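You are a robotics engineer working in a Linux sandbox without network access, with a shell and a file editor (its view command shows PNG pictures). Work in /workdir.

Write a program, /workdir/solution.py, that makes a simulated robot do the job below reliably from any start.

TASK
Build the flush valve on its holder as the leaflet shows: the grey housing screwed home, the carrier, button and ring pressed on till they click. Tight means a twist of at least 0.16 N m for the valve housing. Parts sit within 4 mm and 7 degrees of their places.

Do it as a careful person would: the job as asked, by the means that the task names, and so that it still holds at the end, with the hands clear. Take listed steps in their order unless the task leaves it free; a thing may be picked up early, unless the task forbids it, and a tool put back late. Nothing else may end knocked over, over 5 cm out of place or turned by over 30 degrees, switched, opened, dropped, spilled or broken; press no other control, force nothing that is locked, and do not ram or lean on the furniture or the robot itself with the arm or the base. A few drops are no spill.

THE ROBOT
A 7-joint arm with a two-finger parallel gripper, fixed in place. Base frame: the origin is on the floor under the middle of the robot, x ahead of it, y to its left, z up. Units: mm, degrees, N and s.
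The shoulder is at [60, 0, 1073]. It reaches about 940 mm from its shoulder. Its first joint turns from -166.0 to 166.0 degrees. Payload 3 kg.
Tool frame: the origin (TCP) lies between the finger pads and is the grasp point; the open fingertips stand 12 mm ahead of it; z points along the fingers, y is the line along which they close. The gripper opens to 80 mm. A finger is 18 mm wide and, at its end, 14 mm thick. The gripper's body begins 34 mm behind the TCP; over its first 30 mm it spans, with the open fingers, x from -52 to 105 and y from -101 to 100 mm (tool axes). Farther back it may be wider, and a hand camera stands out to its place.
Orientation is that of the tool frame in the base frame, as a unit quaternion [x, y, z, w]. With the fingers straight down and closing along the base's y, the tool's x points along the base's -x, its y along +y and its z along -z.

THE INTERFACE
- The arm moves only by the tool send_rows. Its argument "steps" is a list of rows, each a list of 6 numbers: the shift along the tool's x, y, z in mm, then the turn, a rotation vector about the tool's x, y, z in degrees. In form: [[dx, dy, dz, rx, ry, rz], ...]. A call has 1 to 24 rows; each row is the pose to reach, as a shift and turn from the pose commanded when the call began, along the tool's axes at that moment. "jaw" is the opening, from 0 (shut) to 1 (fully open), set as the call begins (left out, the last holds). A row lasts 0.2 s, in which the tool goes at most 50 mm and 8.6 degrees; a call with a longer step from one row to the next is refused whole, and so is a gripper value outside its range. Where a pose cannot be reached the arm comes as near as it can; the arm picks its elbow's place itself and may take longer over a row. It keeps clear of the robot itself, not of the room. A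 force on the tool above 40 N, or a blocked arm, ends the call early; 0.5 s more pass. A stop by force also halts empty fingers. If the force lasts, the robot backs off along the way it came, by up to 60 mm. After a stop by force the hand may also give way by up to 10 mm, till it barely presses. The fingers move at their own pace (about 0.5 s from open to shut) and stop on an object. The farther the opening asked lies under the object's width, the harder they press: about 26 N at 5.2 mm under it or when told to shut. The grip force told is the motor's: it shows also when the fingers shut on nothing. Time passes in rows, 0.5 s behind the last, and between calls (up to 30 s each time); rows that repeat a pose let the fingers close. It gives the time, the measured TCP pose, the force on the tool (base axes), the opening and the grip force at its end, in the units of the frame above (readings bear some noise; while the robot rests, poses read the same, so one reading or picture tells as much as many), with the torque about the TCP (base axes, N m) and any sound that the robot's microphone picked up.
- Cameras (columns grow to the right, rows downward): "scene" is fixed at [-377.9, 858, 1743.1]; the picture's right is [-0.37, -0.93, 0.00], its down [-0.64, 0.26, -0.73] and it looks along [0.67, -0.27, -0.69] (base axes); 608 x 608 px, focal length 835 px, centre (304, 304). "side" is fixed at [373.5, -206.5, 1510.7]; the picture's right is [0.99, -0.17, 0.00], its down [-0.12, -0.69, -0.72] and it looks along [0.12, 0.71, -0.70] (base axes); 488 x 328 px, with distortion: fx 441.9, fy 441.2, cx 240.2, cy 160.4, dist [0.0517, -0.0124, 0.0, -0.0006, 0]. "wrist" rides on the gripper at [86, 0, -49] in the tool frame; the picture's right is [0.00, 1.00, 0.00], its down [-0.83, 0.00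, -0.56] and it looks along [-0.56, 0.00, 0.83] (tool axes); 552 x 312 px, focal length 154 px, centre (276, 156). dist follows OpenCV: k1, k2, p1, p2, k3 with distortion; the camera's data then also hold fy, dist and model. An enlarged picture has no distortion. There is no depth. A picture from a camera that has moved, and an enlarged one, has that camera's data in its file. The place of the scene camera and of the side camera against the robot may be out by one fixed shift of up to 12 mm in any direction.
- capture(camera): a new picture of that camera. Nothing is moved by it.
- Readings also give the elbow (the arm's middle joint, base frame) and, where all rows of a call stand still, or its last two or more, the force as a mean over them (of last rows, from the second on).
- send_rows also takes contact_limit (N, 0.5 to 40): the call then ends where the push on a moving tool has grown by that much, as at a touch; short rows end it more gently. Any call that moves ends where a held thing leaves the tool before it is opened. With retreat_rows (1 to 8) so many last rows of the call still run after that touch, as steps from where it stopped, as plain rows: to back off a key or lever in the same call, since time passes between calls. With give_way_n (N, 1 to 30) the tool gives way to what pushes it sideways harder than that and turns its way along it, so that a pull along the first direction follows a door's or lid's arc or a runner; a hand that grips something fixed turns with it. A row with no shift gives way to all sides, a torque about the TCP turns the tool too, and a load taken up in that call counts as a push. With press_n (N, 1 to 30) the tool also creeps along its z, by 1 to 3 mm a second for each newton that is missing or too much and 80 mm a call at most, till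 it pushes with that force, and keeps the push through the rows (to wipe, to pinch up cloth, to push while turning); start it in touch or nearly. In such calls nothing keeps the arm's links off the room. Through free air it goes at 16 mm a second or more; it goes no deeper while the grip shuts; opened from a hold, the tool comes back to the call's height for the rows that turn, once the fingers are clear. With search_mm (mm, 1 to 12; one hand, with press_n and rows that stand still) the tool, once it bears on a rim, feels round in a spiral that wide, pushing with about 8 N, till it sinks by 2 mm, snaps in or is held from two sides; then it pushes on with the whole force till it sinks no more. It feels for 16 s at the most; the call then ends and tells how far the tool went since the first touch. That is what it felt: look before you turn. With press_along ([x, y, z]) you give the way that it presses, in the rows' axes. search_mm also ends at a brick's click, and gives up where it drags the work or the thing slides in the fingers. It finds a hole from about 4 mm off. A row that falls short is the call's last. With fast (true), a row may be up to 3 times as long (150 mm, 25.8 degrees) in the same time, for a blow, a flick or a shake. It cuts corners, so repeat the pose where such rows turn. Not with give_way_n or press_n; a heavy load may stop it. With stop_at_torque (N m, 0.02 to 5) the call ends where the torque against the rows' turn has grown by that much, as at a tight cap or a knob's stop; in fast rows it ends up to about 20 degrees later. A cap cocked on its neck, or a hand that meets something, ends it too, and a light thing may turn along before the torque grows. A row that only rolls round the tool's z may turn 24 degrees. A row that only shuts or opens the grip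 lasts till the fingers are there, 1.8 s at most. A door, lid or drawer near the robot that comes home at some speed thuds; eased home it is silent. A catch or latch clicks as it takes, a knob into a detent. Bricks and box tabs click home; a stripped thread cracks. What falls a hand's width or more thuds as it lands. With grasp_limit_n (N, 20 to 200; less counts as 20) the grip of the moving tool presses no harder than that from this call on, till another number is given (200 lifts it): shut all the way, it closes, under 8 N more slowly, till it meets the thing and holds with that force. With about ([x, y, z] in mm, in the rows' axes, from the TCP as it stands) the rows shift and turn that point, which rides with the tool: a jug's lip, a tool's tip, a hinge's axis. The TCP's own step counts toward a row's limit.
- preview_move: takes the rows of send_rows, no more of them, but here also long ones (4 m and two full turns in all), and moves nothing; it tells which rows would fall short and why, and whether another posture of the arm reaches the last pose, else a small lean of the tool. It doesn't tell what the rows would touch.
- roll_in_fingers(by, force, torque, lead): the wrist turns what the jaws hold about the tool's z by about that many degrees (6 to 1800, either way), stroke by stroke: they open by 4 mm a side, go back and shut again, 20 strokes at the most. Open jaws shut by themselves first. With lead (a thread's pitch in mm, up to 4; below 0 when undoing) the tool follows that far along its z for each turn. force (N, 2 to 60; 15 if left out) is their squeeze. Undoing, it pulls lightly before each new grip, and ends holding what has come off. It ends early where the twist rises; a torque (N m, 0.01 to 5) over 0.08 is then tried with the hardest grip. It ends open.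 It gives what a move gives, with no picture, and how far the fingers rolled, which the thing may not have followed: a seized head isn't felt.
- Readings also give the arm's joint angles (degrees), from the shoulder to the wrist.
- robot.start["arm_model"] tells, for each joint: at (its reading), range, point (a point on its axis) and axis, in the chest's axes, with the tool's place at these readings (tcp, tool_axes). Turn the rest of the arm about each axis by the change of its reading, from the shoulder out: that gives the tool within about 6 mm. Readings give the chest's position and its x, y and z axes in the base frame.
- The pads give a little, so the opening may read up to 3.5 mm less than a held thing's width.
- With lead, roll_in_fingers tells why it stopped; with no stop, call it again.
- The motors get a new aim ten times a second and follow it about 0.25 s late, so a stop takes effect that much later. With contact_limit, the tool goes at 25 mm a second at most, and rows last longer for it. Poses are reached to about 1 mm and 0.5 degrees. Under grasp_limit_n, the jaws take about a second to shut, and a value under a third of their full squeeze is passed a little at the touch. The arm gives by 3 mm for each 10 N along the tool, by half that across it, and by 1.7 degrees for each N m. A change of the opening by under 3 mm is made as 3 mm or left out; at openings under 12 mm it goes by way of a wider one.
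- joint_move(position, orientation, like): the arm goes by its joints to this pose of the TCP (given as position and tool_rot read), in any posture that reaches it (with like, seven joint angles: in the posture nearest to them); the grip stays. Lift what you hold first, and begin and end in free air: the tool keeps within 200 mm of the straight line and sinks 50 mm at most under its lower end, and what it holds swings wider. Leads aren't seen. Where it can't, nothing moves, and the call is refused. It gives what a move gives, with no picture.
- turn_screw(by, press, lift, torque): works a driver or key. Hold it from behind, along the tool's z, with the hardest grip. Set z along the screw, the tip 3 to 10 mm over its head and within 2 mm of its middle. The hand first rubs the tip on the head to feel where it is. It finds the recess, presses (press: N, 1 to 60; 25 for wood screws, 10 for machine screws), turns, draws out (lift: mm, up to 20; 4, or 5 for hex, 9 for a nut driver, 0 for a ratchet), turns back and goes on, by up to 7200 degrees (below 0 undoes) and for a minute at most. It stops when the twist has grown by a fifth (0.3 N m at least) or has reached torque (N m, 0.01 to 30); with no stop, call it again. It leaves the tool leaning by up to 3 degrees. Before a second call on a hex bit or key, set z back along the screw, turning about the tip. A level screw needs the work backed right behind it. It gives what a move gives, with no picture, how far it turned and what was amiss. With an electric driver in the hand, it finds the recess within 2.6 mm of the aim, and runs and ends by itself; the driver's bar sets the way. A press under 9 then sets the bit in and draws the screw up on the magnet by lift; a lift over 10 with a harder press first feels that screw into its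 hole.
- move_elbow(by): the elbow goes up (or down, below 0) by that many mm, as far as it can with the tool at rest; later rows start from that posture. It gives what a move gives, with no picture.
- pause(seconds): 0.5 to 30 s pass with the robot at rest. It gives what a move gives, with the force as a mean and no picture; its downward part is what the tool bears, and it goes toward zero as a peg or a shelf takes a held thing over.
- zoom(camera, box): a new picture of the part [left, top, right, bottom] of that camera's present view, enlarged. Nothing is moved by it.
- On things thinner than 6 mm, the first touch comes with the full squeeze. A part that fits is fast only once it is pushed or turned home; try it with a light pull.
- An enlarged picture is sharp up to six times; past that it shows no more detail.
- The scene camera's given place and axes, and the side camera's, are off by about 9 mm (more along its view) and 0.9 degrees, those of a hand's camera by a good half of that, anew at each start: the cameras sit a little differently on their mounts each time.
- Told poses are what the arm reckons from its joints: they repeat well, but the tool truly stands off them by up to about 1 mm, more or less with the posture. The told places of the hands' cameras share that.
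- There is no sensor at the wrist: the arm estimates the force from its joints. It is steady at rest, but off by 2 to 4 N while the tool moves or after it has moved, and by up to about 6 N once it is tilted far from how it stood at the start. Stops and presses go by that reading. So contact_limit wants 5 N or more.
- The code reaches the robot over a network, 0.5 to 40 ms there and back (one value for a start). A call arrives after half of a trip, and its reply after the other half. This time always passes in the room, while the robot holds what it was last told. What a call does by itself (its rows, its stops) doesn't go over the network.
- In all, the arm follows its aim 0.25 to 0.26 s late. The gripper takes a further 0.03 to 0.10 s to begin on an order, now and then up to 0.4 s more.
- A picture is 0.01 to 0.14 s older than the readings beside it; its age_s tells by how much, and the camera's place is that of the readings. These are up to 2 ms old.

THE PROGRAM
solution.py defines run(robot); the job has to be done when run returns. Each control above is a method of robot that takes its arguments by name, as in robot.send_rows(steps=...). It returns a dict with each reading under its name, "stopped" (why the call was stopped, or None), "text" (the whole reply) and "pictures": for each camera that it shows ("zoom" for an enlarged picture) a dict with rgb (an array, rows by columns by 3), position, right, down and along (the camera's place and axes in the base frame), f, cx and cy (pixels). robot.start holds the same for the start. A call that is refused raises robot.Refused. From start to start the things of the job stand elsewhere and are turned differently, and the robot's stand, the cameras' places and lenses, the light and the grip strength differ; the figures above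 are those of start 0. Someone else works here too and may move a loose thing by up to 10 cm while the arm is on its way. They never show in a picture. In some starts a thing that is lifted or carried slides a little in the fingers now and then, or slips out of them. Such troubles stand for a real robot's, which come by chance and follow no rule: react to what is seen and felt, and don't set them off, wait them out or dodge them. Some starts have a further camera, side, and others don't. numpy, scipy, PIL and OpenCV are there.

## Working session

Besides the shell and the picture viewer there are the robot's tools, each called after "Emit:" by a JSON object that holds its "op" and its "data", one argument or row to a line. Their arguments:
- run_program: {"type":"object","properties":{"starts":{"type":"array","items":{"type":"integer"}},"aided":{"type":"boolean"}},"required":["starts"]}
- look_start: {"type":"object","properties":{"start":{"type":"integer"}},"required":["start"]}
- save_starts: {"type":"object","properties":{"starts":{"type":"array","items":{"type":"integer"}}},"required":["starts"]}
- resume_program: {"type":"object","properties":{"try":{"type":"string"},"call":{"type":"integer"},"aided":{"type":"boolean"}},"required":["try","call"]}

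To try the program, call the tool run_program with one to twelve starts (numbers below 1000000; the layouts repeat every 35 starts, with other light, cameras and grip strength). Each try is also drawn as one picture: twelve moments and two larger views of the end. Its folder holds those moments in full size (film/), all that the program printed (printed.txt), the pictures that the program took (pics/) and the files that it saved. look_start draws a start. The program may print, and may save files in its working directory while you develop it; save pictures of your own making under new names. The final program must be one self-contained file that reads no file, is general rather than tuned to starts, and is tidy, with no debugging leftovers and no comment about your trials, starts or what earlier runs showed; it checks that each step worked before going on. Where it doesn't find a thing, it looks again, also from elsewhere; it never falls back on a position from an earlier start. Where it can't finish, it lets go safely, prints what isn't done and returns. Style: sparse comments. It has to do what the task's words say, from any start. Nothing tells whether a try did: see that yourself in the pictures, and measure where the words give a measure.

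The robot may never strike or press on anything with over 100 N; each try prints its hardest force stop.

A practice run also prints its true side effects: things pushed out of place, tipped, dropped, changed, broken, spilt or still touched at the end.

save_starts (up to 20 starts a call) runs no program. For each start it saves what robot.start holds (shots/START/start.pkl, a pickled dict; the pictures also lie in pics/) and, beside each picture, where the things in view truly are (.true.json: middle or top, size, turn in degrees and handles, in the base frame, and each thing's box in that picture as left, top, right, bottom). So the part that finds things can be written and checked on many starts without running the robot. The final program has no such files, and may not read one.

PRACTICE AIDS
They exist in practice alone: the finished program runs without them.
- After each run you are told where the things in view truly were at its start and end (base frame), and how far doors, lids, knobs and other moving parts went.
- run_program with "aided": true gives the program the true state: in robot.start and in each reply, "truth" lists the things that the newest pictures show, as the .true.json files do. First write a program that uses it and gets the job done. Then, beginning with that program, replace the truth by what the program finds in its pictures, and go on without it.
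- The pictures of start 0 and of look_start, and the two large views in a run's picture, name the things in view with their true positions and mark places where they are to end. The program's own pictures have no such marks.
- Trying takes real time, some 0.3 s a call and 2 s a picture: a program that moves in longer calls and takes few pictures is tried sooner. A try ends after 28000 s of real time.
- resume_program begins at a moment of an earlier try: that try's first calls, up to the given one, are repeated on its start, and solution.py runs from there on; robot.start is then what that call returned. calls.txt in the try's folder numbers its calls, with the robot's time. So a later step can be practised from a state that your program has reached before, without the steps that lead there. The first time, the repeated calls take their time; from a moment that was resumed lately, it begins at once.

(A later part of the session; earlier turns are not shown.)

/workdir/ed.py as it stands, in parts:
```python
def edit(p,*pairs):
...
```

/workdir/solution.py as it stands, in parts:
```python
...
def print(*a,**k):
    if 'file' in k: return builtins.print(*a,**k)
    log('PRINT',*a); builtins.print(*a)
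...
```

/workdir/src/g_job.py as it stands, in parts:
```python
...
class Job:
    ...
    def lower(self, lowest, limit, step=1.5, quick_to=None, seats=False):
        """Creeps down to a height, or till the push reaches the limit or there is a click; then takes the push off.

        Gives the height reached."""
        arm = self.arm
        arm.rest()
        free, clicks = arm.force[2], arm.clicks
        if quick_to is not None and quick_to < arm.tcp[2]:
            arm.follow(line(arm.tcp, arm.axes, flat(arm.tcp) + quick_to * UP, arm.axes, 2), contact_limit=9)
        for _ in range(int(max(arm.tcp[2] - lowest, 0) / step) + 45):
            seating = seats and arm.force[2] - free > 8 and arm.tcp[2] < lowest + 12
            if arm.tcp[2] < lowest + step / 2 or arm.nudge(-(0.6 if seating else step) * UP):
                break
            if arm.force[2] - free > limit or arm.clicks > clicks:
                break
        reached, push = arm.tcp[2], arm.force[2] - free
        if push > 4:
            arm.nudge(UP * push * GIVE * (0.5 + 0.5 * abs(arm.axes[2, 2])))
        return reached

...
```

Emit:
{"op": "run_program", "data": {
  "starts": [531,214,426,403,229,188],
  "aided": true
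}}

```text
start 531: the program ran to its end; ended at 424 s after 348 calls; force stops 0; side effects: none; picture: runs/083_start531/film.png
truly, at the start (base frame, mm): valve seal middle [280.0, 683.0, 744.0], turned 110.0 degrees; overflow pipe middle [334.0, 791.0, 815.0], turned -18.0 degrees; large float middle [244.0, 441.0, 760.0], turned 113.0 degrees; small float middle [635.0, 419.0, 753.0], turned -42.0 degrees; valve housing middle [511.0, 401.0, 769.0], turned 35.0 degrees; button carrier middle [201.0, 784.0, 757.0], turned -109.0 degrees; half flush button middle [539.0, 517.0, 749.0], turned 10.0 degrees; full flush ring middle [471.0, 308.0, 746.0], turned 166.0 degrees
truly, at the end (base frame, mm): valve seal middle [404.0, 474.0, 786.0], turned 69.0 degrees; overflow pipe middle [334.0, 791.0, 815.0], turned -18.0 degrees; large float middle [244.0, 441.0, 760.0], turned 113.0 degrees; small float middle [635.0, 419.0, 753.0], turned -42.0 degrees; valve housing middle [511.0, 401.0, 769.0], turned 35.0 degrees; button carrier middle [201.0, 784.0, 757.0], turned -109.0 degrees; half flush button middle [539.0, 517.0, 749.0], turned 10.0 degrees; full flush ring middle [471.0, 308.0, 746.0], turned 166.0 degrees
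The flush valve is built.

start 214: the program ran to its end; ended at 428 s after 356 calls; force stops 0; side effects: none; picture: runs/083_start214/film.png
truly, at the start (base frame, mm): valve seal middle [306.0, 707.0, 744.0], turned 142.0 degrees; overflow pipe middle [216.0, 651.0, 815.0], turned 82.0 degrees; large float middle [153.0, 837.0, 760.0], turned 168.0 degrees; small float middle [440.0, 588.0, 753.0], turned 91.0 degrees; valve housing middle [410.0, 267.0, 769.0], turned -5.0 degrees; button carrier middle [31.0, 707.0, 757.0], turned -15.0 degrees; half flush button middle [272.0, 397.0, 749.0], turned -159.0 degrees; full flush ring middle [464.0, 434.0, 746.0], turned 144.0 degrees
truly, at the end (base frame, mm): valve seal middle [297.0, 510.0, 786.0], turned 86.0 degrees; overflow pipe middle [216.0, 651.0, 815.0], turned 82.0 degrees; large float middle [153.0, 837.0, 760.0], turned 168.0 degrees; small float middle [440.0, 588.0, 753.0], turned 91.0 degrees; valve housing middle [410.0, 267.0, 769.0], turned -5.0 degrees; button carrier middle [31.0, 707.0, 757.0], turned -15.0 degrees; half flush button middle [272.0, 397.0, 749.0], turned -159.0 degrees; full flush ring middle [464.0, 434.0, 746.0], turned 144.0 degrees
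The flush valve is built.

start 426: the program ran to its end; ended at 424 s after 354 calls; force stops 0; side effects: none; picture: runs/083_start426/film.png
truly, at the start (base frame, mm): valve seal middle [280.0, 683.0, 744.0], turned 110.0 degrees; overflow pipe middle [334.0, 791.0, 815.0], turned -18.0 degrees; large float middle [244.0, 441.0, 760.0], turned 113.0 degrees; small float middle [635.0, 419.0, 753.0], turned -42.0 degrees; valve housing middle [511.0, 401.0, 769.0], turned 35.0 degrees; button carrier middle [201.0, 784.0, 757.0], turned -109.0 degrees; half flush button middle [539.0, 517.0, 749.0], turned 10.0 degrees; full flush ring middle [471.0, 308.0, 746.0], turned 166.0 degrees
truly, at the end (base frame, mm): valve seal middle [403.0, 474.0, 786.0], turned 68.0 degrees; overflow pipe middle [334.0, 791.0, 815.0], turned -18.0 degrees; large float middle [244.0, 441.0, 760.0], turned 113.0 degrees; small float middle [635.0, 419.0, 753.0], turned -42.0 degrees; valve housing middle [511.0, 401.0, 769.0], turned 35.0 degrees; button carrier middle [201.0, 784.0, 757.0], turned -109.0 degrees; half flush button middle [539.0, 517.0, 749.0], turned 10.0 degrees; full flush ring middle [471.0, 308.0, 746.0], turned 166.0 degrees
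The flush valve is built.

start 403: the program ran to its end; ended at 526 s after 436 calls; force stops 0; side effects: none; picture: runs/083_start403/film.png
truly, at the start (base frame, mm): valve seal middle [795.0, 470.0, 744.0], turned -125.0 degrees; overflow pipe middle [581.0, 450.0, 815.0], turned -153.0 degrees; large float middle [543.0, 317.0, 760.0], turned -60.0 degrees; small float middle [562.0, 172.0, 753.0], turned -131.0 degrees; valve housing middle [736.0, 27.0, 769.0], turned -25.0 degrees; button carrier middle [690.0, 390.0, 757.0], turned -148.0 degrees; half flush button middle [558.0, 34.0, 749.0], turned 51.0 degrees; full flush ring middle [723.0, -139.0, 746.0], turned -50.0 degrees
truly, at the end (base frame, mm): valve seal middle [671.0, 150.0, 786.0], turned -61.0 degrees; overflow pipe middle [581.0, 450.0, 815.0], turned -153.0 degrees; large float middle [543.0, 317.0, 760.0], turned -60.0 degrees; small float middle [562.0, 172.0, 753.0], turned -131.0 degrees; valve housing middle [736.0, 27.0, 769.0], turned -25.0 degrees; button carrier middle [690.0, 390.0, 757.0], turned -148.0 degrees; half flush button middle [558.0, 34.0, 749.0], turned 51.0 degrees; full flush ring middle [723.0, -139.0, 746.0], turned -50.0 degrees
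The flush valve is built.

start 229: the program ran to its end; ended at 410 s after 348 calls; force stops 0; side effects: none; picture: runs/083_start229/film.png
truly, at the start (base frame, mm): valve seal middle [204.0, 655.0, 744.0], turned -11.0 degrees; overflow pipe middle [-6.0, 746.0, 815.0], turned -175.0 degrees; large float middle [198.0, 414.0, 760.0], turned 144.0 degrees; small float middle [367.0, 261.0, 753.0], turned -89.0 degrees; valve housing middle [480.0, 175.0, 769.0], turned 57.0 degrees; button carrier middle [179.0, 517.0, 757.0], turned -133.0 degrees; half flush button middle [458.0, 419.0, 749.0], turned 67.0 degrees; full flush ring middle [538.0, 294.0, 746.0], turned 158.0 degrees
truly, at the end (base frame, mm): valve seal middle [333.0, 474.0, 786.0], turned -13.0 degrees; overflow pipe middle [-6.0, 746.0, 815.0], turned -175.0 degrees; large float middle [198.0, 414.0, 760.0], turned 144.0 degrees; small float middle [367.0, 261.0, 753.0], turned -89.0 degrees; valve housing middle [480.0, 175.0, 769.0], turned 57.0 degrees; button carrier middle [179.0, 517.0, 757.0], turned -133.0 degrees; half flush button middle [458.0, 419.0, 749.0], turned 67.0 degrees; full flush ring middle [538.0, 294.0, 746.0], turned 158.0 degrees
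The flush valve is built.

start 188: the program ran to its end; ended at 418 s after 351 calls; force stops 0; side effects: none; picture: runs/083_start188/film.png
truly, at the start (base frame, mm): valve seal middle [149.0, 587.0, 744.0], turned -5.0 degrees; overflow pipe middle [131.0, 756.0, 815.0], turned -22.0 degrees; large float middle [230.0, 680.0, 760.0], turned 110.0 degrees; small float middle [338.0, 336.0, 753.0], turned -54.0 degrees; valve housing middle [620.0, 441.0, 769.0], turned -28.0 degrees; button carrier middle [368.0, 696.0, 757.0], turned 75.0 degrees; half flush button middle [467.0, 636.0, 749.0], turned 166.0 degrees; full flush ring middle [539.0, 264.0, 746.0], turned -9.0 degrees
truly, at the end (base frame, mm): valve seal middle [333.0, 545.0, 786.0], turned -41.0 degrees; overflow pipe middle [131.0, 756.0, 815.0], turned -22.0 degrees; large float middle [230.0, 680.0, 760.0], turned 110.0 degrees; small float middle [338.0, 336.0, 753.0], turned -54.0 degrees; valve housing middle [620.0, 441.0, 769.0], turned -28.0 degrees; button carrier middle [368.0, 696.0, 757.0], turned 75.0 degrees; half flush button middle [467.0, 636.0, 749.0], turned 166.0 degrees; full flush ring middle [539.0, 264.0, 746.0], turned -9.0 degrees
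The flush valve is built.
```

```bash
cd /workdir; for f in runs/083*/log.txt; do echo $f; sed -n '/aim base/,$p' $f | sed 's/array//g' | cut -c1-620 | head -8; done
```

```text
runs/083_start188/log.txt
[119s 112r #111] aim base [-0.27  0.05 70.  ] 0.95
[144s 133r #135] lower 830.3:-0 828.7:0 827.2:-0 826.0:-0 824.3:1 823.3:1 823.2:5 822.3:6 822.0:9 822.0:12 822.0:16 821.9:17 820.4:20 820.1:17 818.5:19 816.6:19 815.6:19 813.8:18 813.8:6 drift [1.4 0.3] F [-0.66  0.82  5.78]
[149s 136r #141] inspect seal 31.772352625438543 0.96 [ 0.24  0.57 24.  ]
[207s 213r #190] lower 824.6:1 823.6:2 822.3:1 822.3:3 822.3:6 822.3:9 822.2:11 821.9:15 821.4:17 820.3:18 818.9:18 817.8:18 815.9:20 813.8:19 813.0:19 810.8:20 809.5:18 808.0:17 806.4:18 805.0:20 803.4:20 802.3:19 801.0:19 799.0:18 798.0:18 795.7:18 795.6:17 793.9:18 793.8:17 793.3:18 792.5:18 792.0:19 791.0:18 790.3:18 790.3:17 789.5:19 789.5:20 789.5:22 789.5:22 789.4:25 789.4:25 789.4:27 789.4:27 789.4:29 789.5:11 drift [-0.2  1.3] F [-2.82  0.83 10.6 ]
[209s 215r #191] press ('seal', np.float64(31.772352625438543), 29) 0.17 0
[248s 282r #221] dwell [(([334.7, 545.4, 801.3]), ([-5., -6., 29.])), (([334.7, 545.5, 801.3]), ([-5., -6., 29.]))]
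[288s 369r #252] dwell [(([334.2, 546.3, 801.4]), ([-8., -8., 32.])), (([334.2, 546.3, 801.4]), ([-8., -8., 32.]))]
[329s 443r #283] dwell [(([333.3, 546.6, 801.5]), ([-6., -7., 29.])), (([333.3, 546.8, 801.5]), ([-6., -7., 29.]))]
runs/083_start214/log.txt
[128s 115r #118] aim base [ 0.12  0.05 70.  ] 0.94
[153s 136r #141] lower 829.9:0 828.5:1 827.3:1 825.6:1 824.2:2 823.8:5 823.2:6 822.8:6 822.8:11 822.8:13 822.7:17 822.5:20 822.4:22 819.0:18 816.6:19 814.9:18 813.4:18 813.4:6 drift [0.2 0.6] F [-0.25 -0.07  6.43]
[158s 139r #147] inspect seal 31.146892223290138 0.98 [ 0.47  0.32 24.  ]
[221s 218r #201] lower 825.1:2 823.7:3 822.1:3 821.9:5 821.8:10 821.7:12 821.7:17 821.3:18 820.1:19 818.6:19 817.1:17 815.1:17 813.9:18 812.9:18 810.9:19 810.0:19 808.1:18 807.0:18 804.6:18 803.0:18 801.3:17 800.1:17 798.5:16 797.4:17 796.3:17 796.2:17 796.1:18 795.1:19 795.0:18 793.5:19 793.4:19 792.2:18 792.0:17 791.8:18 790.3:17 790.3:18 790.2:18 790.2:20 790.1:20 790.1:22 790.1:24 790.1:24 790.0:27 790.0:26 790.0:29 790.0:31 790.2:12 drift [-0.5  0.2] F [-1.57 -1.01 11.54]
[223s 219r #202] press ('seal', np.float64(31.146892223290138), 29) -0.03 0
[263s 303r #231] dwell [(([298.1, 509.9, 802.1]), ([-7., -8., 32.])), (([298.1, 509.9, 802.1]), ([-7., -8., 32.]))]
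[303s 386r #262] dwell [(([297.5, 510.3, 801.9]), ([-7., -8., 32.])), (([297.5, 510.3, 801.9]), ([-6., -8., 32.]))]
[342s 460r #291] dwell [(([295.5, 510.5, 801.9]), ([-5., -8., 31.])), (([295.5, 510.5, 801.9]), ([-5., -8., 31.]))]
runs/083_start229/log.txt
[119s 106r #113] aim base [-0.01 -0.23 70.  ] 0.96
[142s 125r #136] lower 831.2:2 829.4:2 828.0:3 826.3:3 825.2:1 824.5:4 824.4:7 823.7:9 823.6:12 822.4:13 821.6:13 820.8:15 820.2:17 818.8:17 816.9:18 816.1:18 813.6:17 813.6:6 drift [0.8 1.2] F [3.96 0.61 6.14]
[148s 128r #142] inspect seal 30.73008275059783 0.94 [ 0.29  0.22 24.  ]
[208s 210r #194] lower 824.8:2 823.1:3 821.7:2 821.4:6 821.4:8 821.3:12 821.3:15 821.2:17 819.8:19 818.3:19 816.7:17 815.4:19 813.8:19 812.5:19 811.4:20 810.2:19 807.9:20 806.5:21 804.7:19 803.0:19 801.9:19 800.3:18 799.0:19 797.6:18 797.5:19 796.4:19 796.3:19 795.2:19 795.1:19 793.7:19 793.6:18 793.3:19 791.8:19 791.7:19 791.3:19 790.6:20 790.5:20 790.5:22 790.4:23 790.4:24 790.4:26 790.4:26 790.4:28 790.4:28 790.4:30 790.4:32 790.6:13 drift [0.  0.5] F [ 1.04 -0.31 12.58]
[210s 211r #195] press ('seal', np.float64(30.73008275059783), 29) -0.28 0
[248s 282r #224] dwell [(([333.1, 475.2, 802.2]), ([-6., -9., 33.])), (([333.1, 475.2, 802.2]), ([-6., -9., 33.]))]
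[286s 363r #254] dwell [(([332.7, 476.4, 802.1]), ([-5., -8., 31.])), (([332.7, 476.4, 802.1]), ([-5., -8., 31.]))]
[324s 435r #282] dwell [(([331.5, 475.9, 802.3]), ([-4., -9., 33.])), (([331.5, 475.9, 802.3]), ([-4., -9., 33.]))]
runs/083_start403/log.txt
[231s 198r #200] aim base [-0.04  0.05 70.  ] 0.95
[252s 222r #220] lower 829.7:1 828.3:1 826.9:1 825.3:1 823.9:2 822.9:4 822.8:7 822.0:8 820.8:7 820.4:8 818.9:8 817.5:9 815.1:7 813.5:9 813.5:5 drift [0.8 0.1] F [-1.69  2.57  4.57]
[257s 226r #226] inspect seal 31.039898047371366 0.99 [-0.69 -0.3  24.  ]
[316s 306r #278] lower 825.0:2 822.6:2 821.8:3 821.3:4 820.8:8 819.5:9 819.0:7 817.8:7 815.7:9 815.2:10 812.5:8 810.8:9 809.9:10 808.3:10 806.6:10 804.9:10 804.3:9 802.1:8 800.9:9 799.1:8 797.5:8 796.4:7 794.3:10 793.2:9 792.1:10 789.7:8 789.7:9 789.6:13 789.6:13 789.6:15 789.5:15 789.5:17 789.5:17 789.4:19 789.4:21 789.4:21 789.4:23 789.4:23 789.4:25 789.4:26 789.4:27 789.4:29 789.4:29 789.3:31 789.5:13 drift [1.1 0.9] F [-2.15  0.44 12.93]
[318s 308r #279] press ('seal', np.float64(31.039898047371366), 29) -0.32 0
[360s 392r #311] dwell [(([671. , 149.6, 801.3]), ([-15.,  -0.,  32.])), (([671. , 149.6, 801.3]), ([-15.,  -0.,  32.]))]
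[398s 465r #340] dwell [(([669. , 150.7, 801.1]), ([-14.,  -2.,  29.])), (([669. , 150.7, 801.1]), ([-14.,  -2.,  29.]))]
[438s 545r #371] dwell [(([667.6, 150.8, 801.3]), ([-14.,  -2.,  31.])), (([667.6, 150.8, 801.3]), ([-14.,  -2.,  31.]))]
runs/083_start426/log.txt
[123s 107r #112] aim base [-0.08  0.09 70.  ] 0.96
[147s 128r #135] lower 830.7:-0 829.3:-0 827.3:0 826.2:1 825.0:1 824.1:3 823.5:5 823.2:7 823.0:11 823.0:14 823.0:16 820.8:16 820.7:18 819.7:19 817.9:19 816.3:18 814.5:19 814.4:5 drift [ 0.5 -0.4] F [ 0.18 -1.63  5.17]
[152s 131r #141] inspect seal 31.508340568964627 0.95 [ 0.63  0.2  24.  ]
[216s 215r #196] lower 825.2:0 823.0:1 822.9:3 822.6:7 822.6:9 822.4:13 822.1:14 822.0:17 820.7:16 819.3:17 817.6:16 815.8:16 814.1:17 812.4:15 810.7:16 809.2:16 807.8:16 806.7:16 805.6:17 804.1:16 801.6:15 800.1:15 798.7:15 797.3:15 796.2:15 796.2:15 795.2:15 795.1:15 794.4:16 793.6:15 793.5:15 793.0:16 792.3:16 791.3:14 790.3:15 790.3:15 790.3:16 790.2:18 790.2:18 790.1:21 790.1:21 790.1:23 790.1:23 790.1:25 790.1:27 790.1:27 790.1:30 790.3:10 drift [0.  0.7] F [ 0.99 -0.74 10.27]
[218s 217r #197] press ('seal', np.float64(31.508340568964627), 29) 0.05 0
[258s 298r #227] dwell [(([405. , 474.3, 802. ]), ([-7., -8., 30.])), (([405. , 474.3, 802. ]), ([-7., -8., 30.]))]
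[298s 377r #258] dwell [(([405.4, 476.3, 802.1]), ([-6., -8., 30.])), (([405.4, 476.3, 802.1]), ([-6., -8., 30.]))]
[337s 453r #288] dwell [(([403.9, 475.3, 802.3]), ([ -6., -10.,  29.])), (([403.9, 475.3, 802.3]), ([ -6., -10.,  29.]))]
runs/083_start531/log.txt
[126s 115r #112] aim base [ 0.1  -0.02 70.  ] 0.92
[148s 134r #132] lower 830.7:3 829.2:3 827.8:4 826.0:3 824.9:4 824.0:6 823.8:8 823.1:10 823.1:12 823.0:16 822.9:18 819.6:19 819.1:18 817.7:17 816.4:17 814.6:18 814.5:8 drift [ 0.2 -0.1] F [-2.57  0.02  7.99]
[153s 138r #138] inspect seal 31.99229573897867 0.96 [ 0.47  0.35 24.  ]
[216s 221r #192] lower 826.1:2 824.5:2 822.8:3 822.8:6 822.8:8 822.5:12 822.2:13 821.4:15 820.4:16 818.8:17 817.0:17 815.4:16 813.7:17 812.4:18 811.1:18 809.6:19 808.2:19 806.6:18 805.1:18 803.8:18 801.9:17 799.8:17 798.5:17 797.5:17 796.3:18 796.2:18 795.3:18 795.2:18 794.4:18 793.5:19 793.4:18 793.0:19 792.4:19 791.9:19 791.1:19 790.6:19 790.3:19 790.2:22 790.1:22 790.1:24 790.1:24 790.2:25 790.2:25 790.2:27 790.2:27 790.2:30 790.4:11 drift [0.  1.4] F [-0.66  1.35 10.62]
[218s 222r #193] press ('seal', np.float64(31.99229573897867), 29) 0.03 0
[259s 302r #224] dwell [(([405. , 475.5, 802. ]), ([-7., -5., 32.])), (([405.1, 475.5, 802. ]), ([-7., -5., 32.]))]
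[296s 382r #251] dwell [(([404.3, 476.3, 802.1]), ([-5., -4., 28.])), (([404.3, 476.2, 802.1]), ([-5., -4., 28.]))]
[336s 457r #281] dwell [(([402.2, 476.3, 802. ]), ([-7., -6., 31.])), (([402.2, 476.3, 802. ]), ([-7., -6., 31.]))]
```

```bash
cd /workdir; python3 - <<'EOF'
from ed import edit
edit('src/g_job.py',('''        Gives the height reached."""''','''        Gives the height reached. With seats, the last steps under load are finer."""'''))
EOF
./mk.sh final; cp solution.py final_v6.py; rm -rf src_084; cp -r src src_084; awk 'length>125' solution.py; wc -l solution.py
```

```text
1889 solution.py
```

Emit:
{"op": "run_program", "data": {
  "starts": [601,604,607,610,613,616]
}}

```text
start 601: the program ran to its end; ended at 1077 s after 907 calls; force stops 0; side effects: none; picture: runs/084_start601/film.png
truly, at the start (base frame, mm): valve seal middle [280.0, 683.0, 744.0], turned 110.0 degrees; overflow pipe middle [334.0, 791.0, 815.0], turned -18.0 degrees; large float middle [244.0, 441.0, 760.0], turned 113.0 degrees; small float middle [635.0, 419.0, 753.0], turned -42.0 degrees; valve housing middle [511.0, 401.0, 769.0], turned 35.0 degrees; button carrier middle [201.0, 784.0, 757.0], turned -109.0 degrees; half flush button middle [539.0, 517.0, 749.0], turned 10.0 degrees; full flush ring middle [471.0, 308.0, 746.0], turned 166.0 degrees
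truly, at the end (base frame, mm): valve seal middle [403.0, 474.0, 786.0], turned 117.0 degrees; overflow pipe middle [403.0, 474.0, 865.0], turned -38.0 degrees; large float middle [403.0, 474.0, 814.0], turned 63.0 degrees; small float middle [403.0, 474.0, 883.0], turned 27.0 degrees; valve housing middle [403.0, 474.0, 820.0], turned 91.0 degrees; button carrier middle [403.0, 474.0, 941.0], turned -123.0 degrees; half flush button middle [403.0, 474.0, 956.0], turned 49.0 degrees; full flush ring middle [403.0, 474.0, 954.0], turned -156.0 degrees
large float: the large float is not where it was
The flush valve is built.

start 604: the program ran to its end; ended at 1066 s after 880 calls; force stops 1, the hardest at 40 N; side effects: none; picture: runs/084_start604/film.png
truly, at the start (base frame, mm): valve seal middle [114.0, 672.0, 744.0], turned -178.0 degrees; overflow pipe middle [252.0, 431.0, 815.0], turned 94.0 degrees; large float middle [335.0, 623.0, 760.0], turned -135.0 degrees; small float middle [126.0, 497.0, 753.0], turned 76.0 degrees; valve housing middle [366.0, 336.0, 769.0], turned -124.0 degrees; button carrier middle [129.0, 792.0, 757.0], turned -164.0 degrees; half flush button middle [435.0, 536.0, 749.0], turned 5.0 degrees; full flush ring middle [443.0, 155.0, 746.0], turned 61.0 degrees
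truly, at the end (base frame, mm): valve seal middle [333.0, 474.0, 786.0], turned 145.0 degrees; overflow pipe middle [332.0, 474.0, 865.0], turned 103.0 degrees; large float middle [331.0, 474.0, 814.0], turned -165.0 degrees; small float middle [332.0, 474.0, 883.0], turned 10.0 degrees; valve housing middle [332.0, 474.0, 820.0], turned -138.0 degrees; button carrier middle [332.0, 474.0, 941.0], turned 98.0 degrees; half flush button middle [332.0, 474.0, 956.0], turned -30.0 degrees; full flush ring middle [332.0, 474.0, 954.0], turned 84.0 degrees
seal: it is not where it was
The flush valve is built.

start 607: the program ran to its end; ended at 1093 s after 900 calls; force stops 0; side effects: none; picture: runs/084_start607/film.png
truly, at the start (base frame, mm): valve seal middle [421.0, 655.0, 744.0], turned 140.0 degrees; overflow pipe middle [544.0, 646.0, 815.0], turned -143.0 degrees; large float middle [447.0, 397.0, 760.0], turned -97.0 degrees; small float middle [620.0, 551.0, 753.0], turned -66.0 degrees; valve housing middle [766.0, 478.0, 769.0], turned 149.0 degrees; button carrier middle [326.0, 601.0, 757.0], turned -167.0 degrees; half flush button middle [511.0, 310.0, 749.0], turned -1.0 degrees; full flush ring middle [646.0, 289.0, 746.0], turned -59.0 degrees
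truly, at the end (base frame, mm): valve seal middle [545.0, 474.0, 786.0], turned 109.0 degrees; overflow pipe middle [545.0, 474.0, 865.0], turned -161.0 degrees; large float middle [545.0, 474.0, 814.0], turned -71.0 degrees; small float middle [545.0, 474.0, 883.0], turned -84.0 degrees; valve housing middle [544.0, 474.0, 820.0], turned 57.0 degrees; button carrier middle [545.0, 474.0, 941.0], turned 166.0 degrees; half flush button middle [545.0, 474.0, 956.0], turned -21.0 degrees; full flush ring middle [545.0, 474.0, 954.0], turned -41.0 degrees
The flush valve is built.

start 610: the program ran to its end; ended at 1377 s after 1136 calls; force stops 0; side effects: none; picture: runs/084_start610/film.png
truly, at the start (base frame, mm): valve seal middle [236.0, 759.0, 744.0], turned 133.0 degrees; overflow pipe middle [303.0, 599.0, 815.0], turned -112.0 degrees; large float middle [368.0, 712.0, 760.0], turned 153.0 degrees; small float middle [591.0, 283.0, 753.0], turned 72.0 degrees; valve housing middle [688.0, 473.0, 769.0], turned -40.0 degrees; button carrier middle [385.0, 449.0, 757.0], turned 130.0 degrees; half flush button middle [597.0, 395.0, 749.0], turned 24.0 degrees; full flush ring middle [791.0, 334.0, 746.0], turned -72.0 degrees
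truly, at the end (base frame, mm): valve seal middle [510.0, 510.0, 786.0], turned 56.0 degrees; overflow pipe middle [509.0, 509.0, 865.0], turned 161.0 degrees; large float middle [508.0, 509.0, 814.0], turned -107.0 degrees; small float middle [509.0, 509.0, 883.0], turned 90.0 degrees; valve housing middle [509.0, 509.0, 820.0], turned -126.0 degrees; button carrier middle [509.0, 509.0, 941.0], turned 135.0 degrees; half flush button middle [509.0, 509.0, 956.0], turned 34.0 degrees; full flush ring middle [509.0, 509.0, 954.0], turned 31.0 degrees
overflow pipe: the overflow pipe slipped out of the fingers
overflow pipe: the overflow pipe slipped out of the fingers
large float: the large float slipped out of the fingers
The flush valve is built.

start 613: the program ran to its end; ended at 1053 s after 868 calls; force stops 0; side effects: none; picture: runs/084_start613/film.png
truly, at the start (base frame, mm): valve seal middle [795.0, 470.0, 744.0], turned -125.0 degrees; overflow pipe middle [581.0, 450.0, 815.0], turned -153.0 degrees; large float middle [543.0, 318.0, 760.0], turned -60.0 degrees; small float middle [562.0, 173.0, 753.0], turned -131.0 degrees; valve housing middle [736.0, 27.0, 769.0], turned -25.0 degrees; button carrier middle [689.0, 390.0, 757.0], turned -148.0 degrees; half flush button middle [558.0, 34.0, 749.0], turned 51.0 degrees; full flush ring middle [723.0, -139.0, 746.0], turned -50.0 degrees
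truly, at the end (base frame, mm): valve seal middle [671.0, 150.0, 786.0], turned -62.0 degrees; overflow pipe middle [670.0, 151.0, 865.0], turned -149.0 degrees; large float middle [671.0, 150.0, 814.0], turned -61.0 degrees; small float middle [670.0, 150.0, 883.0], turned -166.0 degrees; valve housing middle [670.0, 150.0, 820.0], turned 167.0 degrees; button carrier middle [670.0, 151.0, 941.0], turned 166.0 degrees; half flush button middle [670.0, 151.0, 956.0], turned 32.0 degrees; full flush ring middle [670.0, 151.0, 954.0], turned -23.0 degrees
The flush valve is built.

start 616: the program ran to its end; ended at 1035 s after 862 calls; force stops 0; side effects: none; picture: runs/084_start616/film.png
truly, at the start (base frame, mm): valve seal middle [340.0, 537.0, 744.0], turned 118.0 degrees; overflow pipe middle [313.0, 618.0, 815.0], turned -119.0 degrees; large float middle [186.0, 613.0, 760.0], turned -100.0 degrees; small float middle [508.0, 349.0, 753.0], turned 121.0 degrees; valve housing middle [445.0, 646.0, 769.0], turned -156.0 degrees; button carrier middle [570.0, 556.0, 757.0], turned 147.0 degrees; half flush button middle [433.0, 289.0, 749.0], turned 148.0 degrees; full flush ring middle [673.0, 392.0, 746.0], turned -150.0 degrees
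truly, at the end (base frame, mm): valve seal middle [474.0, 474.0, 786.0], turned 115.0 degrees; overflow pipe middle [474.0, 474.0, 865.0], turned -127.0 degrees; large float middle [473.0, 474.0, 814.0], turned -131.0 degrees; small float middle [474.0, 474.0, 883.0], turned 76.0 degrees; valve housing middle [474.0, 474.0, 820.0], turned 173.0 degrees; button carrier middle [474.0, 474.0, 941.0], turned 132.0 degrees; half flush button middle [474.0, 474.0, 956.0], turned 125.0 degrees; full flush ring middle [474.0, 474.0, 954.0], turned -123.0 degrees
The flush valve is built.
```

Emit:
{"op": "run_program", "data": {
  "starts": [619,622,625,628,631,634]
}}

```text
start 619: the program ran to its end; ended at 1028 s after 876 calls; force stops 0; side effects: none; picture: runs/085_start619/film.png
truly, at the start (base frame, mm): valve seal middle [402.0, 321.0, 744.0], turned 59.0 degrees; overflow pipe middle [461.0, 661.0, 815.0], turned 143.0 degrees; large float middle [307.0, 417.0, 760.0], turned -89.0 degrees; small float middle [555.0, 498.0, 753.0], turned 5.0 degrees; valve housing middle [645.0, 280.0, 769.0], turned -177.0 degrees; button carrier middle [213.0, 538.0, 757.0], turned 84.0 degrees; half flush button middle [583.0, 407.0, 749.0], turned 160.0 degrees; full flush ring middle [479.0, 253.0, 746.0], turned 80.0 degrees
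truly, at the end (base frame, mm): valve seal middle [474.0, 403.0, 786.0], turned 31.0 degrees; overflow pipe middle [474.0, 403.0, 865.0], turned 69.0 degrees; large float middle [473.0, 403.0, 814.0], turned -111.0 degrees; small float middle [474.0, 404.0, 883.0], turned 5.0 degrees; valve housing middle [474.0, 403.0, 820.0], turned -134.0 degrees; button carrier middle [474.0, 403.0, 941.0], turned 39.0 degrees; half flush button middle [474.0, 403.0, 956.0], turned 176.0 degrees; full flush ring middle [474.0, 403.0, 954.0], turned 64.0 degrees
The flush valve is built.

start 622: the program ran to its end; ended at 1125 s after 923 calls; force stops 0; side effects: none; picture: runs/085_start622/film.png
truly, at the start (base frame, mm): valve seal middle [528.0, 588.0, 744.0], turned 46.0 degrees; overflow pipe middle [183.0, 793.0, 815.0], turned -115.0 degrees; large float middle [288.0, 466.0, 760.0], turned 119.0 degrees; small float middle [470.0, 640.0, 753.0], turned 109.0 degrees; valve housing middle [500.0, 415.0, 769.0], turned 109.0 degrees; button carrier middle [293.0, 804.0, 757.0], turned 5.0 degrees; half flush button middle [289.0, 640.0, 749.0], turned -8.0 degrees; full flush ring middle [646.0, 282.0, 746.0], turned -7.0 degrees
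truly, at the end (base frame, mm): valve seal middle [403.0, 545.0, 786.0], turned 26.0 degrees; overflow pipe middle [403.0, 545.0, 865.0], turned -89.0 degrees; large float middle [404.0, 545.0, 814.0], turned 150.0 degrees; small float middle [403.0, 545.0, 883.0], turned 172.0 degrees; valve housing middle [403.0, 544.0, 820.0], turned 76.0 degrees; button carrier middle [403.0, 545.0, 941.0], turned -20.0 degrees; half flush button middle [403.0, 545.0, 956.0], turned -18.0 degrees; full flush ring middle [403.0, 545.0, 954.0], turned 12.0 degrees
small float: it is not where it was
The flush valve is built.

start 625: the program ran to its end; ended at 1263 s after 1014 calls; force stops 0; side effects: none; picture: runs/085_start625/film.png
truly, at the start (base frame, mm): valve seal middle [163.0, 487.0, 744.0], turned -90.0 degrees; overflow pipe middle [298.0, 363.0, 815.0], turned -57.0 degrees; large float middle [269.0, 666.0, 760.0], turned 62.0 degrees; small float middle [495.0, 449.0, 753.0], turned -114.0 degrees; valve housing middle [597.0, 202.0, 769.0], turned -59.0 degrees; button carrier middle [306.0, 828.0, 757.0], turned -101.0 degrees; half flush button middle [464.0, 270.0, 749.0], turned -97.0 degrees; full flush ring middle [445.0, 511.0, 746.0], turned 139.0 degrees
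truly, at the end (base frame, mm): valve seal middle [333.0, 474.0, 786.0], turned -107.0 degrees; overflow pipe middle [332.0, 474.0, 865.0], turned -66.0 degrees; large float middle [333.0, 474.0, 814.0], turned 57.0 degrees; small float middle [332.0, 474.0, 883.0], turned -130.0 degrees; valve housing middle [332.0, 474.0, 820.0], turned 176.0 degrees; button carrier middle [332.0, 474.0, 941.0], turned -163.0 degrees; half flush button middle [332.0, 474.0, 956.0], turned -45.0 degrees; full flush ring middle [332.0, 474.0, 954.0], turned 171.0 degrees
carrier: the carrier slipped out of the fingers
ring: the ring slipped out of the fingers
The flush valve is built.

start 628: the program ran to its end; ended at 581 s after 569 calls; force stops 0; side effects: fv big on the floor; picture: runs/085_start628/film.png
truly, at the start (base frame, mm): valve seal middle [248.0, 574.0, 744.0], turned 25.0 degrees; overflow pipe middle [474.0, 690.0, 815.0], turned -135.0 degrees; large float middle [304.0, 444.0, 760.0], turned -144.0 degrees; small float middle [551.0, 578.0, 753.0], turned 167.0 degrees; valve housing middle [384.0, 660.0, 769.0], turned -90.0 degrees; button carrier middle [193.0, 694.0, 757.0], turned -63.0 degrees; half flush button middle [401.0, 390.0, 749.0], turned 46.0 degrees; full flush ring middle [618.0, 471.0, 746.0], turned -170.0 degrees
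truly, at the end (base frame, mm): valve seal middle [403.0, 545.0, 786.0], turned -1.0 degrees; overflow pipe middle [403.0, 545.0, 865.0], turned -135.0 degrees; large float middle [753.0, 69.0, 24.0], turned 155.0 degrees; small float middle [590.0, 305.0, 753.0], turned 112.0 degrees; valve housing middle [384.0, 660.0, 769.0], turned -90.0 degrees; button carrier middle [193.0, 694.0, 757.0], turned -63.0 degrees; half flush button middle [401.0, 390.0, 749.0], turned 46.0 degrees; full flush ring middle [618.0, 471.0, 746.0], turned -170.0 degrees
large float: the large float slipped out of the fingers
the large float is nowhere to be seen. Not done: large float, housing, small float, carrier, button, ring

start 631: the program ran to its end; ended at 1076 s after 890 calls; force stops 0; side effects: none; picture: runs/085_start631/film.png
truly, at the start (base frame, mm): valve seal middle [286.0, 553.0, 744.0], turned 153.0 degrees; overflow pipe middle [448.0, 415.0, 815.0], turned -112.0 degrees; large float middle [442.0, 669.0, 760.0], turned 175.0 degrees; small float middle [695.0, 437.0, 753.0], turned 128.0 degrees; valve housing middle [548.0, 602.0, 769.0], turned 34.0 degrees; button carrier middle [393.0, 531.0, 757.0], turned 16.0 degrees; half flush button middle [481.0, 311.0, 749.0], turned 88.0 degrees; full flush ring middle [686.0, 336.0, 746.0], turned 126.0 degrees
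truly, at the end (base frame, mm): valve seal middle [510.0, 509.0, 786.0], turned 144.0 degrees; overflow pipe middle [509.0, 509.0, 865.0], turned -55.0 degrees; large float middle [510.0, 509.0, 814.0], turned -171.0 degrees; small float middle [509.0, 510.0, 883.0], turned 123.0 degrees; valve housing middle [509.0, 509.0, 820.0], turned -147.0 degrees; button carrier middle [509.0, 509.0, 941.0], turned -15.0 degrees; half flush button middle [509.0, 509.0, 956.0], turned 67.0 degrees; full flush ring middle [509.0, 509.0, 954.0], turned 150.0 degrees
ring: it is not where it was
The flush valve is built.

start 634: the program ran to its end; ended at 1045 s after 880 calls; force stops 0; side effects: none; picture: runs/085_start634/film.png
truly, at the start (base frame, mm): valve seal middle [306.0, 707.0, 744.0], turned 142.0 degrees; overflow pipe middle [216.0, 651.0, 815.0], turned 82.0 degrees; large float middle [153.0, 837.0, 760.0], turned 168.0 degrees; small float middle [440.0, 588.0, 753.0], turned 91.0 degrees; valve housing middle [410.0, 267.0, 769.0], turned -5.0 degrees; button carrier middle [31.0, 707.0, 757.0], turned -15.0 degrees; half flush button middle [272.0, 397.0, 749.0], turned -159.0 degrees; full flush ring middle [464.0, 434.0, 746.0], turned 144.0 degrees
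truly, at the end (base frame, mm): valve seal middle [297.0, 510.0, 786.0], turned 176.0 degrees; overflow pipe middle [297.0, 510.0, 865.0], turned 81.0 degrees; large float middle [298.0, 510.0, 814.0], turned -105.0 degrees; small float middle [297.0, 509.0, 883.0], turned 71.0 degrees; valve housing middle [297.0, 509.0, 820.0], turned -148.0 degrees; button carrier middle [297.0, 510.0, 941.0], turned -61.0 degrees; half flush button middle [297.0, 510.0, 956.0], turned 169.0 degrees; full flush ring middle [297.0, 510.0, 954.0], turned 142.0 degrees
The flush valve is built.
```

```bash
cd /workdir; cmp solution.py final_v6.py && echo same; cat > durs.py <<'EOF'
import sys
rows=[l.split() for l in open(sys.argv[1]+'/calls.txt')]
a,b=(int(sys.argv[2]),int(sys.argv[3])) if len(sys.argv)>2 else (0,9999)
t=0; out=[]
for n,tt,_,k in rows:
    tt=float(tt); out.append(f"{n}:{ {'send_rows':'s','pause':'P','zoom':'Z','capture':'C','joint_move':'J'}[k]}{tt-t:.1f}"); t=tt
for i in range(a,min(b,len(out)),20): print(rows[i][1].rjust(7),' '.join(out[i:i+20]))
EOF
python3 durs.py runs/085_start628 320 480
```

```text
same
  363.6 321:s1.6 322:P1.1 323:s1.5 324:P1.0 325:Z0.0 326:s2.8 327:s2.3 328:P1.0 329:s1.2 330:s1.4 331:s0.8 332:s0.9 333:P1.0 334:Z0.0 335:Z0.2 336:Z0.5 337:s4.3 338:s2.7 339:J1.2 340:P1.0
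  388.5 341:Z0.0 342:Z0.2 343:Z0.5 344:s4.7 345:s0.9 346:P1.1 347:Z0.0 348:s1.0 349:s3.0 350:J1.0 351:s1.3 352:P1.0 353:Z0.0 354:s1.1 355:s2.9 356:s0.7 357:P1.0 358:Z0.1 359:s11.0 360:s3.1
  426.0 361:s2.9 362:s1.3 363:P1.0 364:C0.0 365:Z0.0 366:Z0.1 367:Z0.0 368:Z0.1 369:Z0.0 370:Z0.0 371:s1.3 372:s1.9 373:P1.0 374:C0.0 375:Z0.1 376:Z0.0 377:Z0.0 378:Z0.1 379:Z0.0 380:Z0.1
  434.2 381:s1.2 382:s2.9 383:J1.0 384:s1.0 385:J1.2 386:P1.0 387:C0.1 388:Z0.0 389:Z0.0 390:Z0.1 391:Z0.0 392:Z0.1 393:Z0.0 394:s1.7 395:s2.9 396:s2.1 397:J1.4 398:P1.0 399:C0.0 400:Z0.0
  450.8 401:Z0.1 402:Z0.0 403:Z0.1 404:Z0.0 405:Z0.0 406:s3.6 407:J1.6 408:s3.3 409:J1.2 410:P1.0 411:C0.1 412:Z0.0 413:Z0.1 414:Z0.0 415:Z0.0 416:Z0.1 417:Z0.0 418:s1.1 419:s2.8 420:J1.4
  468.2 421:P1.0 422:C0.1 423:Z0.0 424:Z0.1 425:Z0.0 426:Z0.0 427:Z0.0 428:Z0.1 429:s1.1 430:s2.5 431:P1.1 432:C0.0 433:Z0.0 434:Z0.1 435:Z0.0 436:Z0.1 437:Z0.0 438:Z0.0 439:s1.2 440:s3.6
  479.5 441:s1.3 442:P1.0 443:C0.1 444:Z0.0 445:Z0.0 446:Z0.1 447:Z0.0 448:Z0.1 449:Z0.0 450:s2.0 451:s2.1 452:J1.3 453:P1.0 454:Z0.1 455:Z0.1 456:Z0.5 457:s4.2 458:s2.4 459:P1.0 460:Z0.0
  495.6 461:Z0.1 462:Z0.6 463:s4.1 464:s1.3 465:P1.0 466:C0.0 467:Z0.1 468:Z0.0 469:Z0.1 470:Z0.0 471:Z0.1 472:Z0.0 473:s1.3 474:s1.9 475:P1.0 476:C0.1 477:Z0.0 478:Z0.0 479:Z0.1 480:Z0.0
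```

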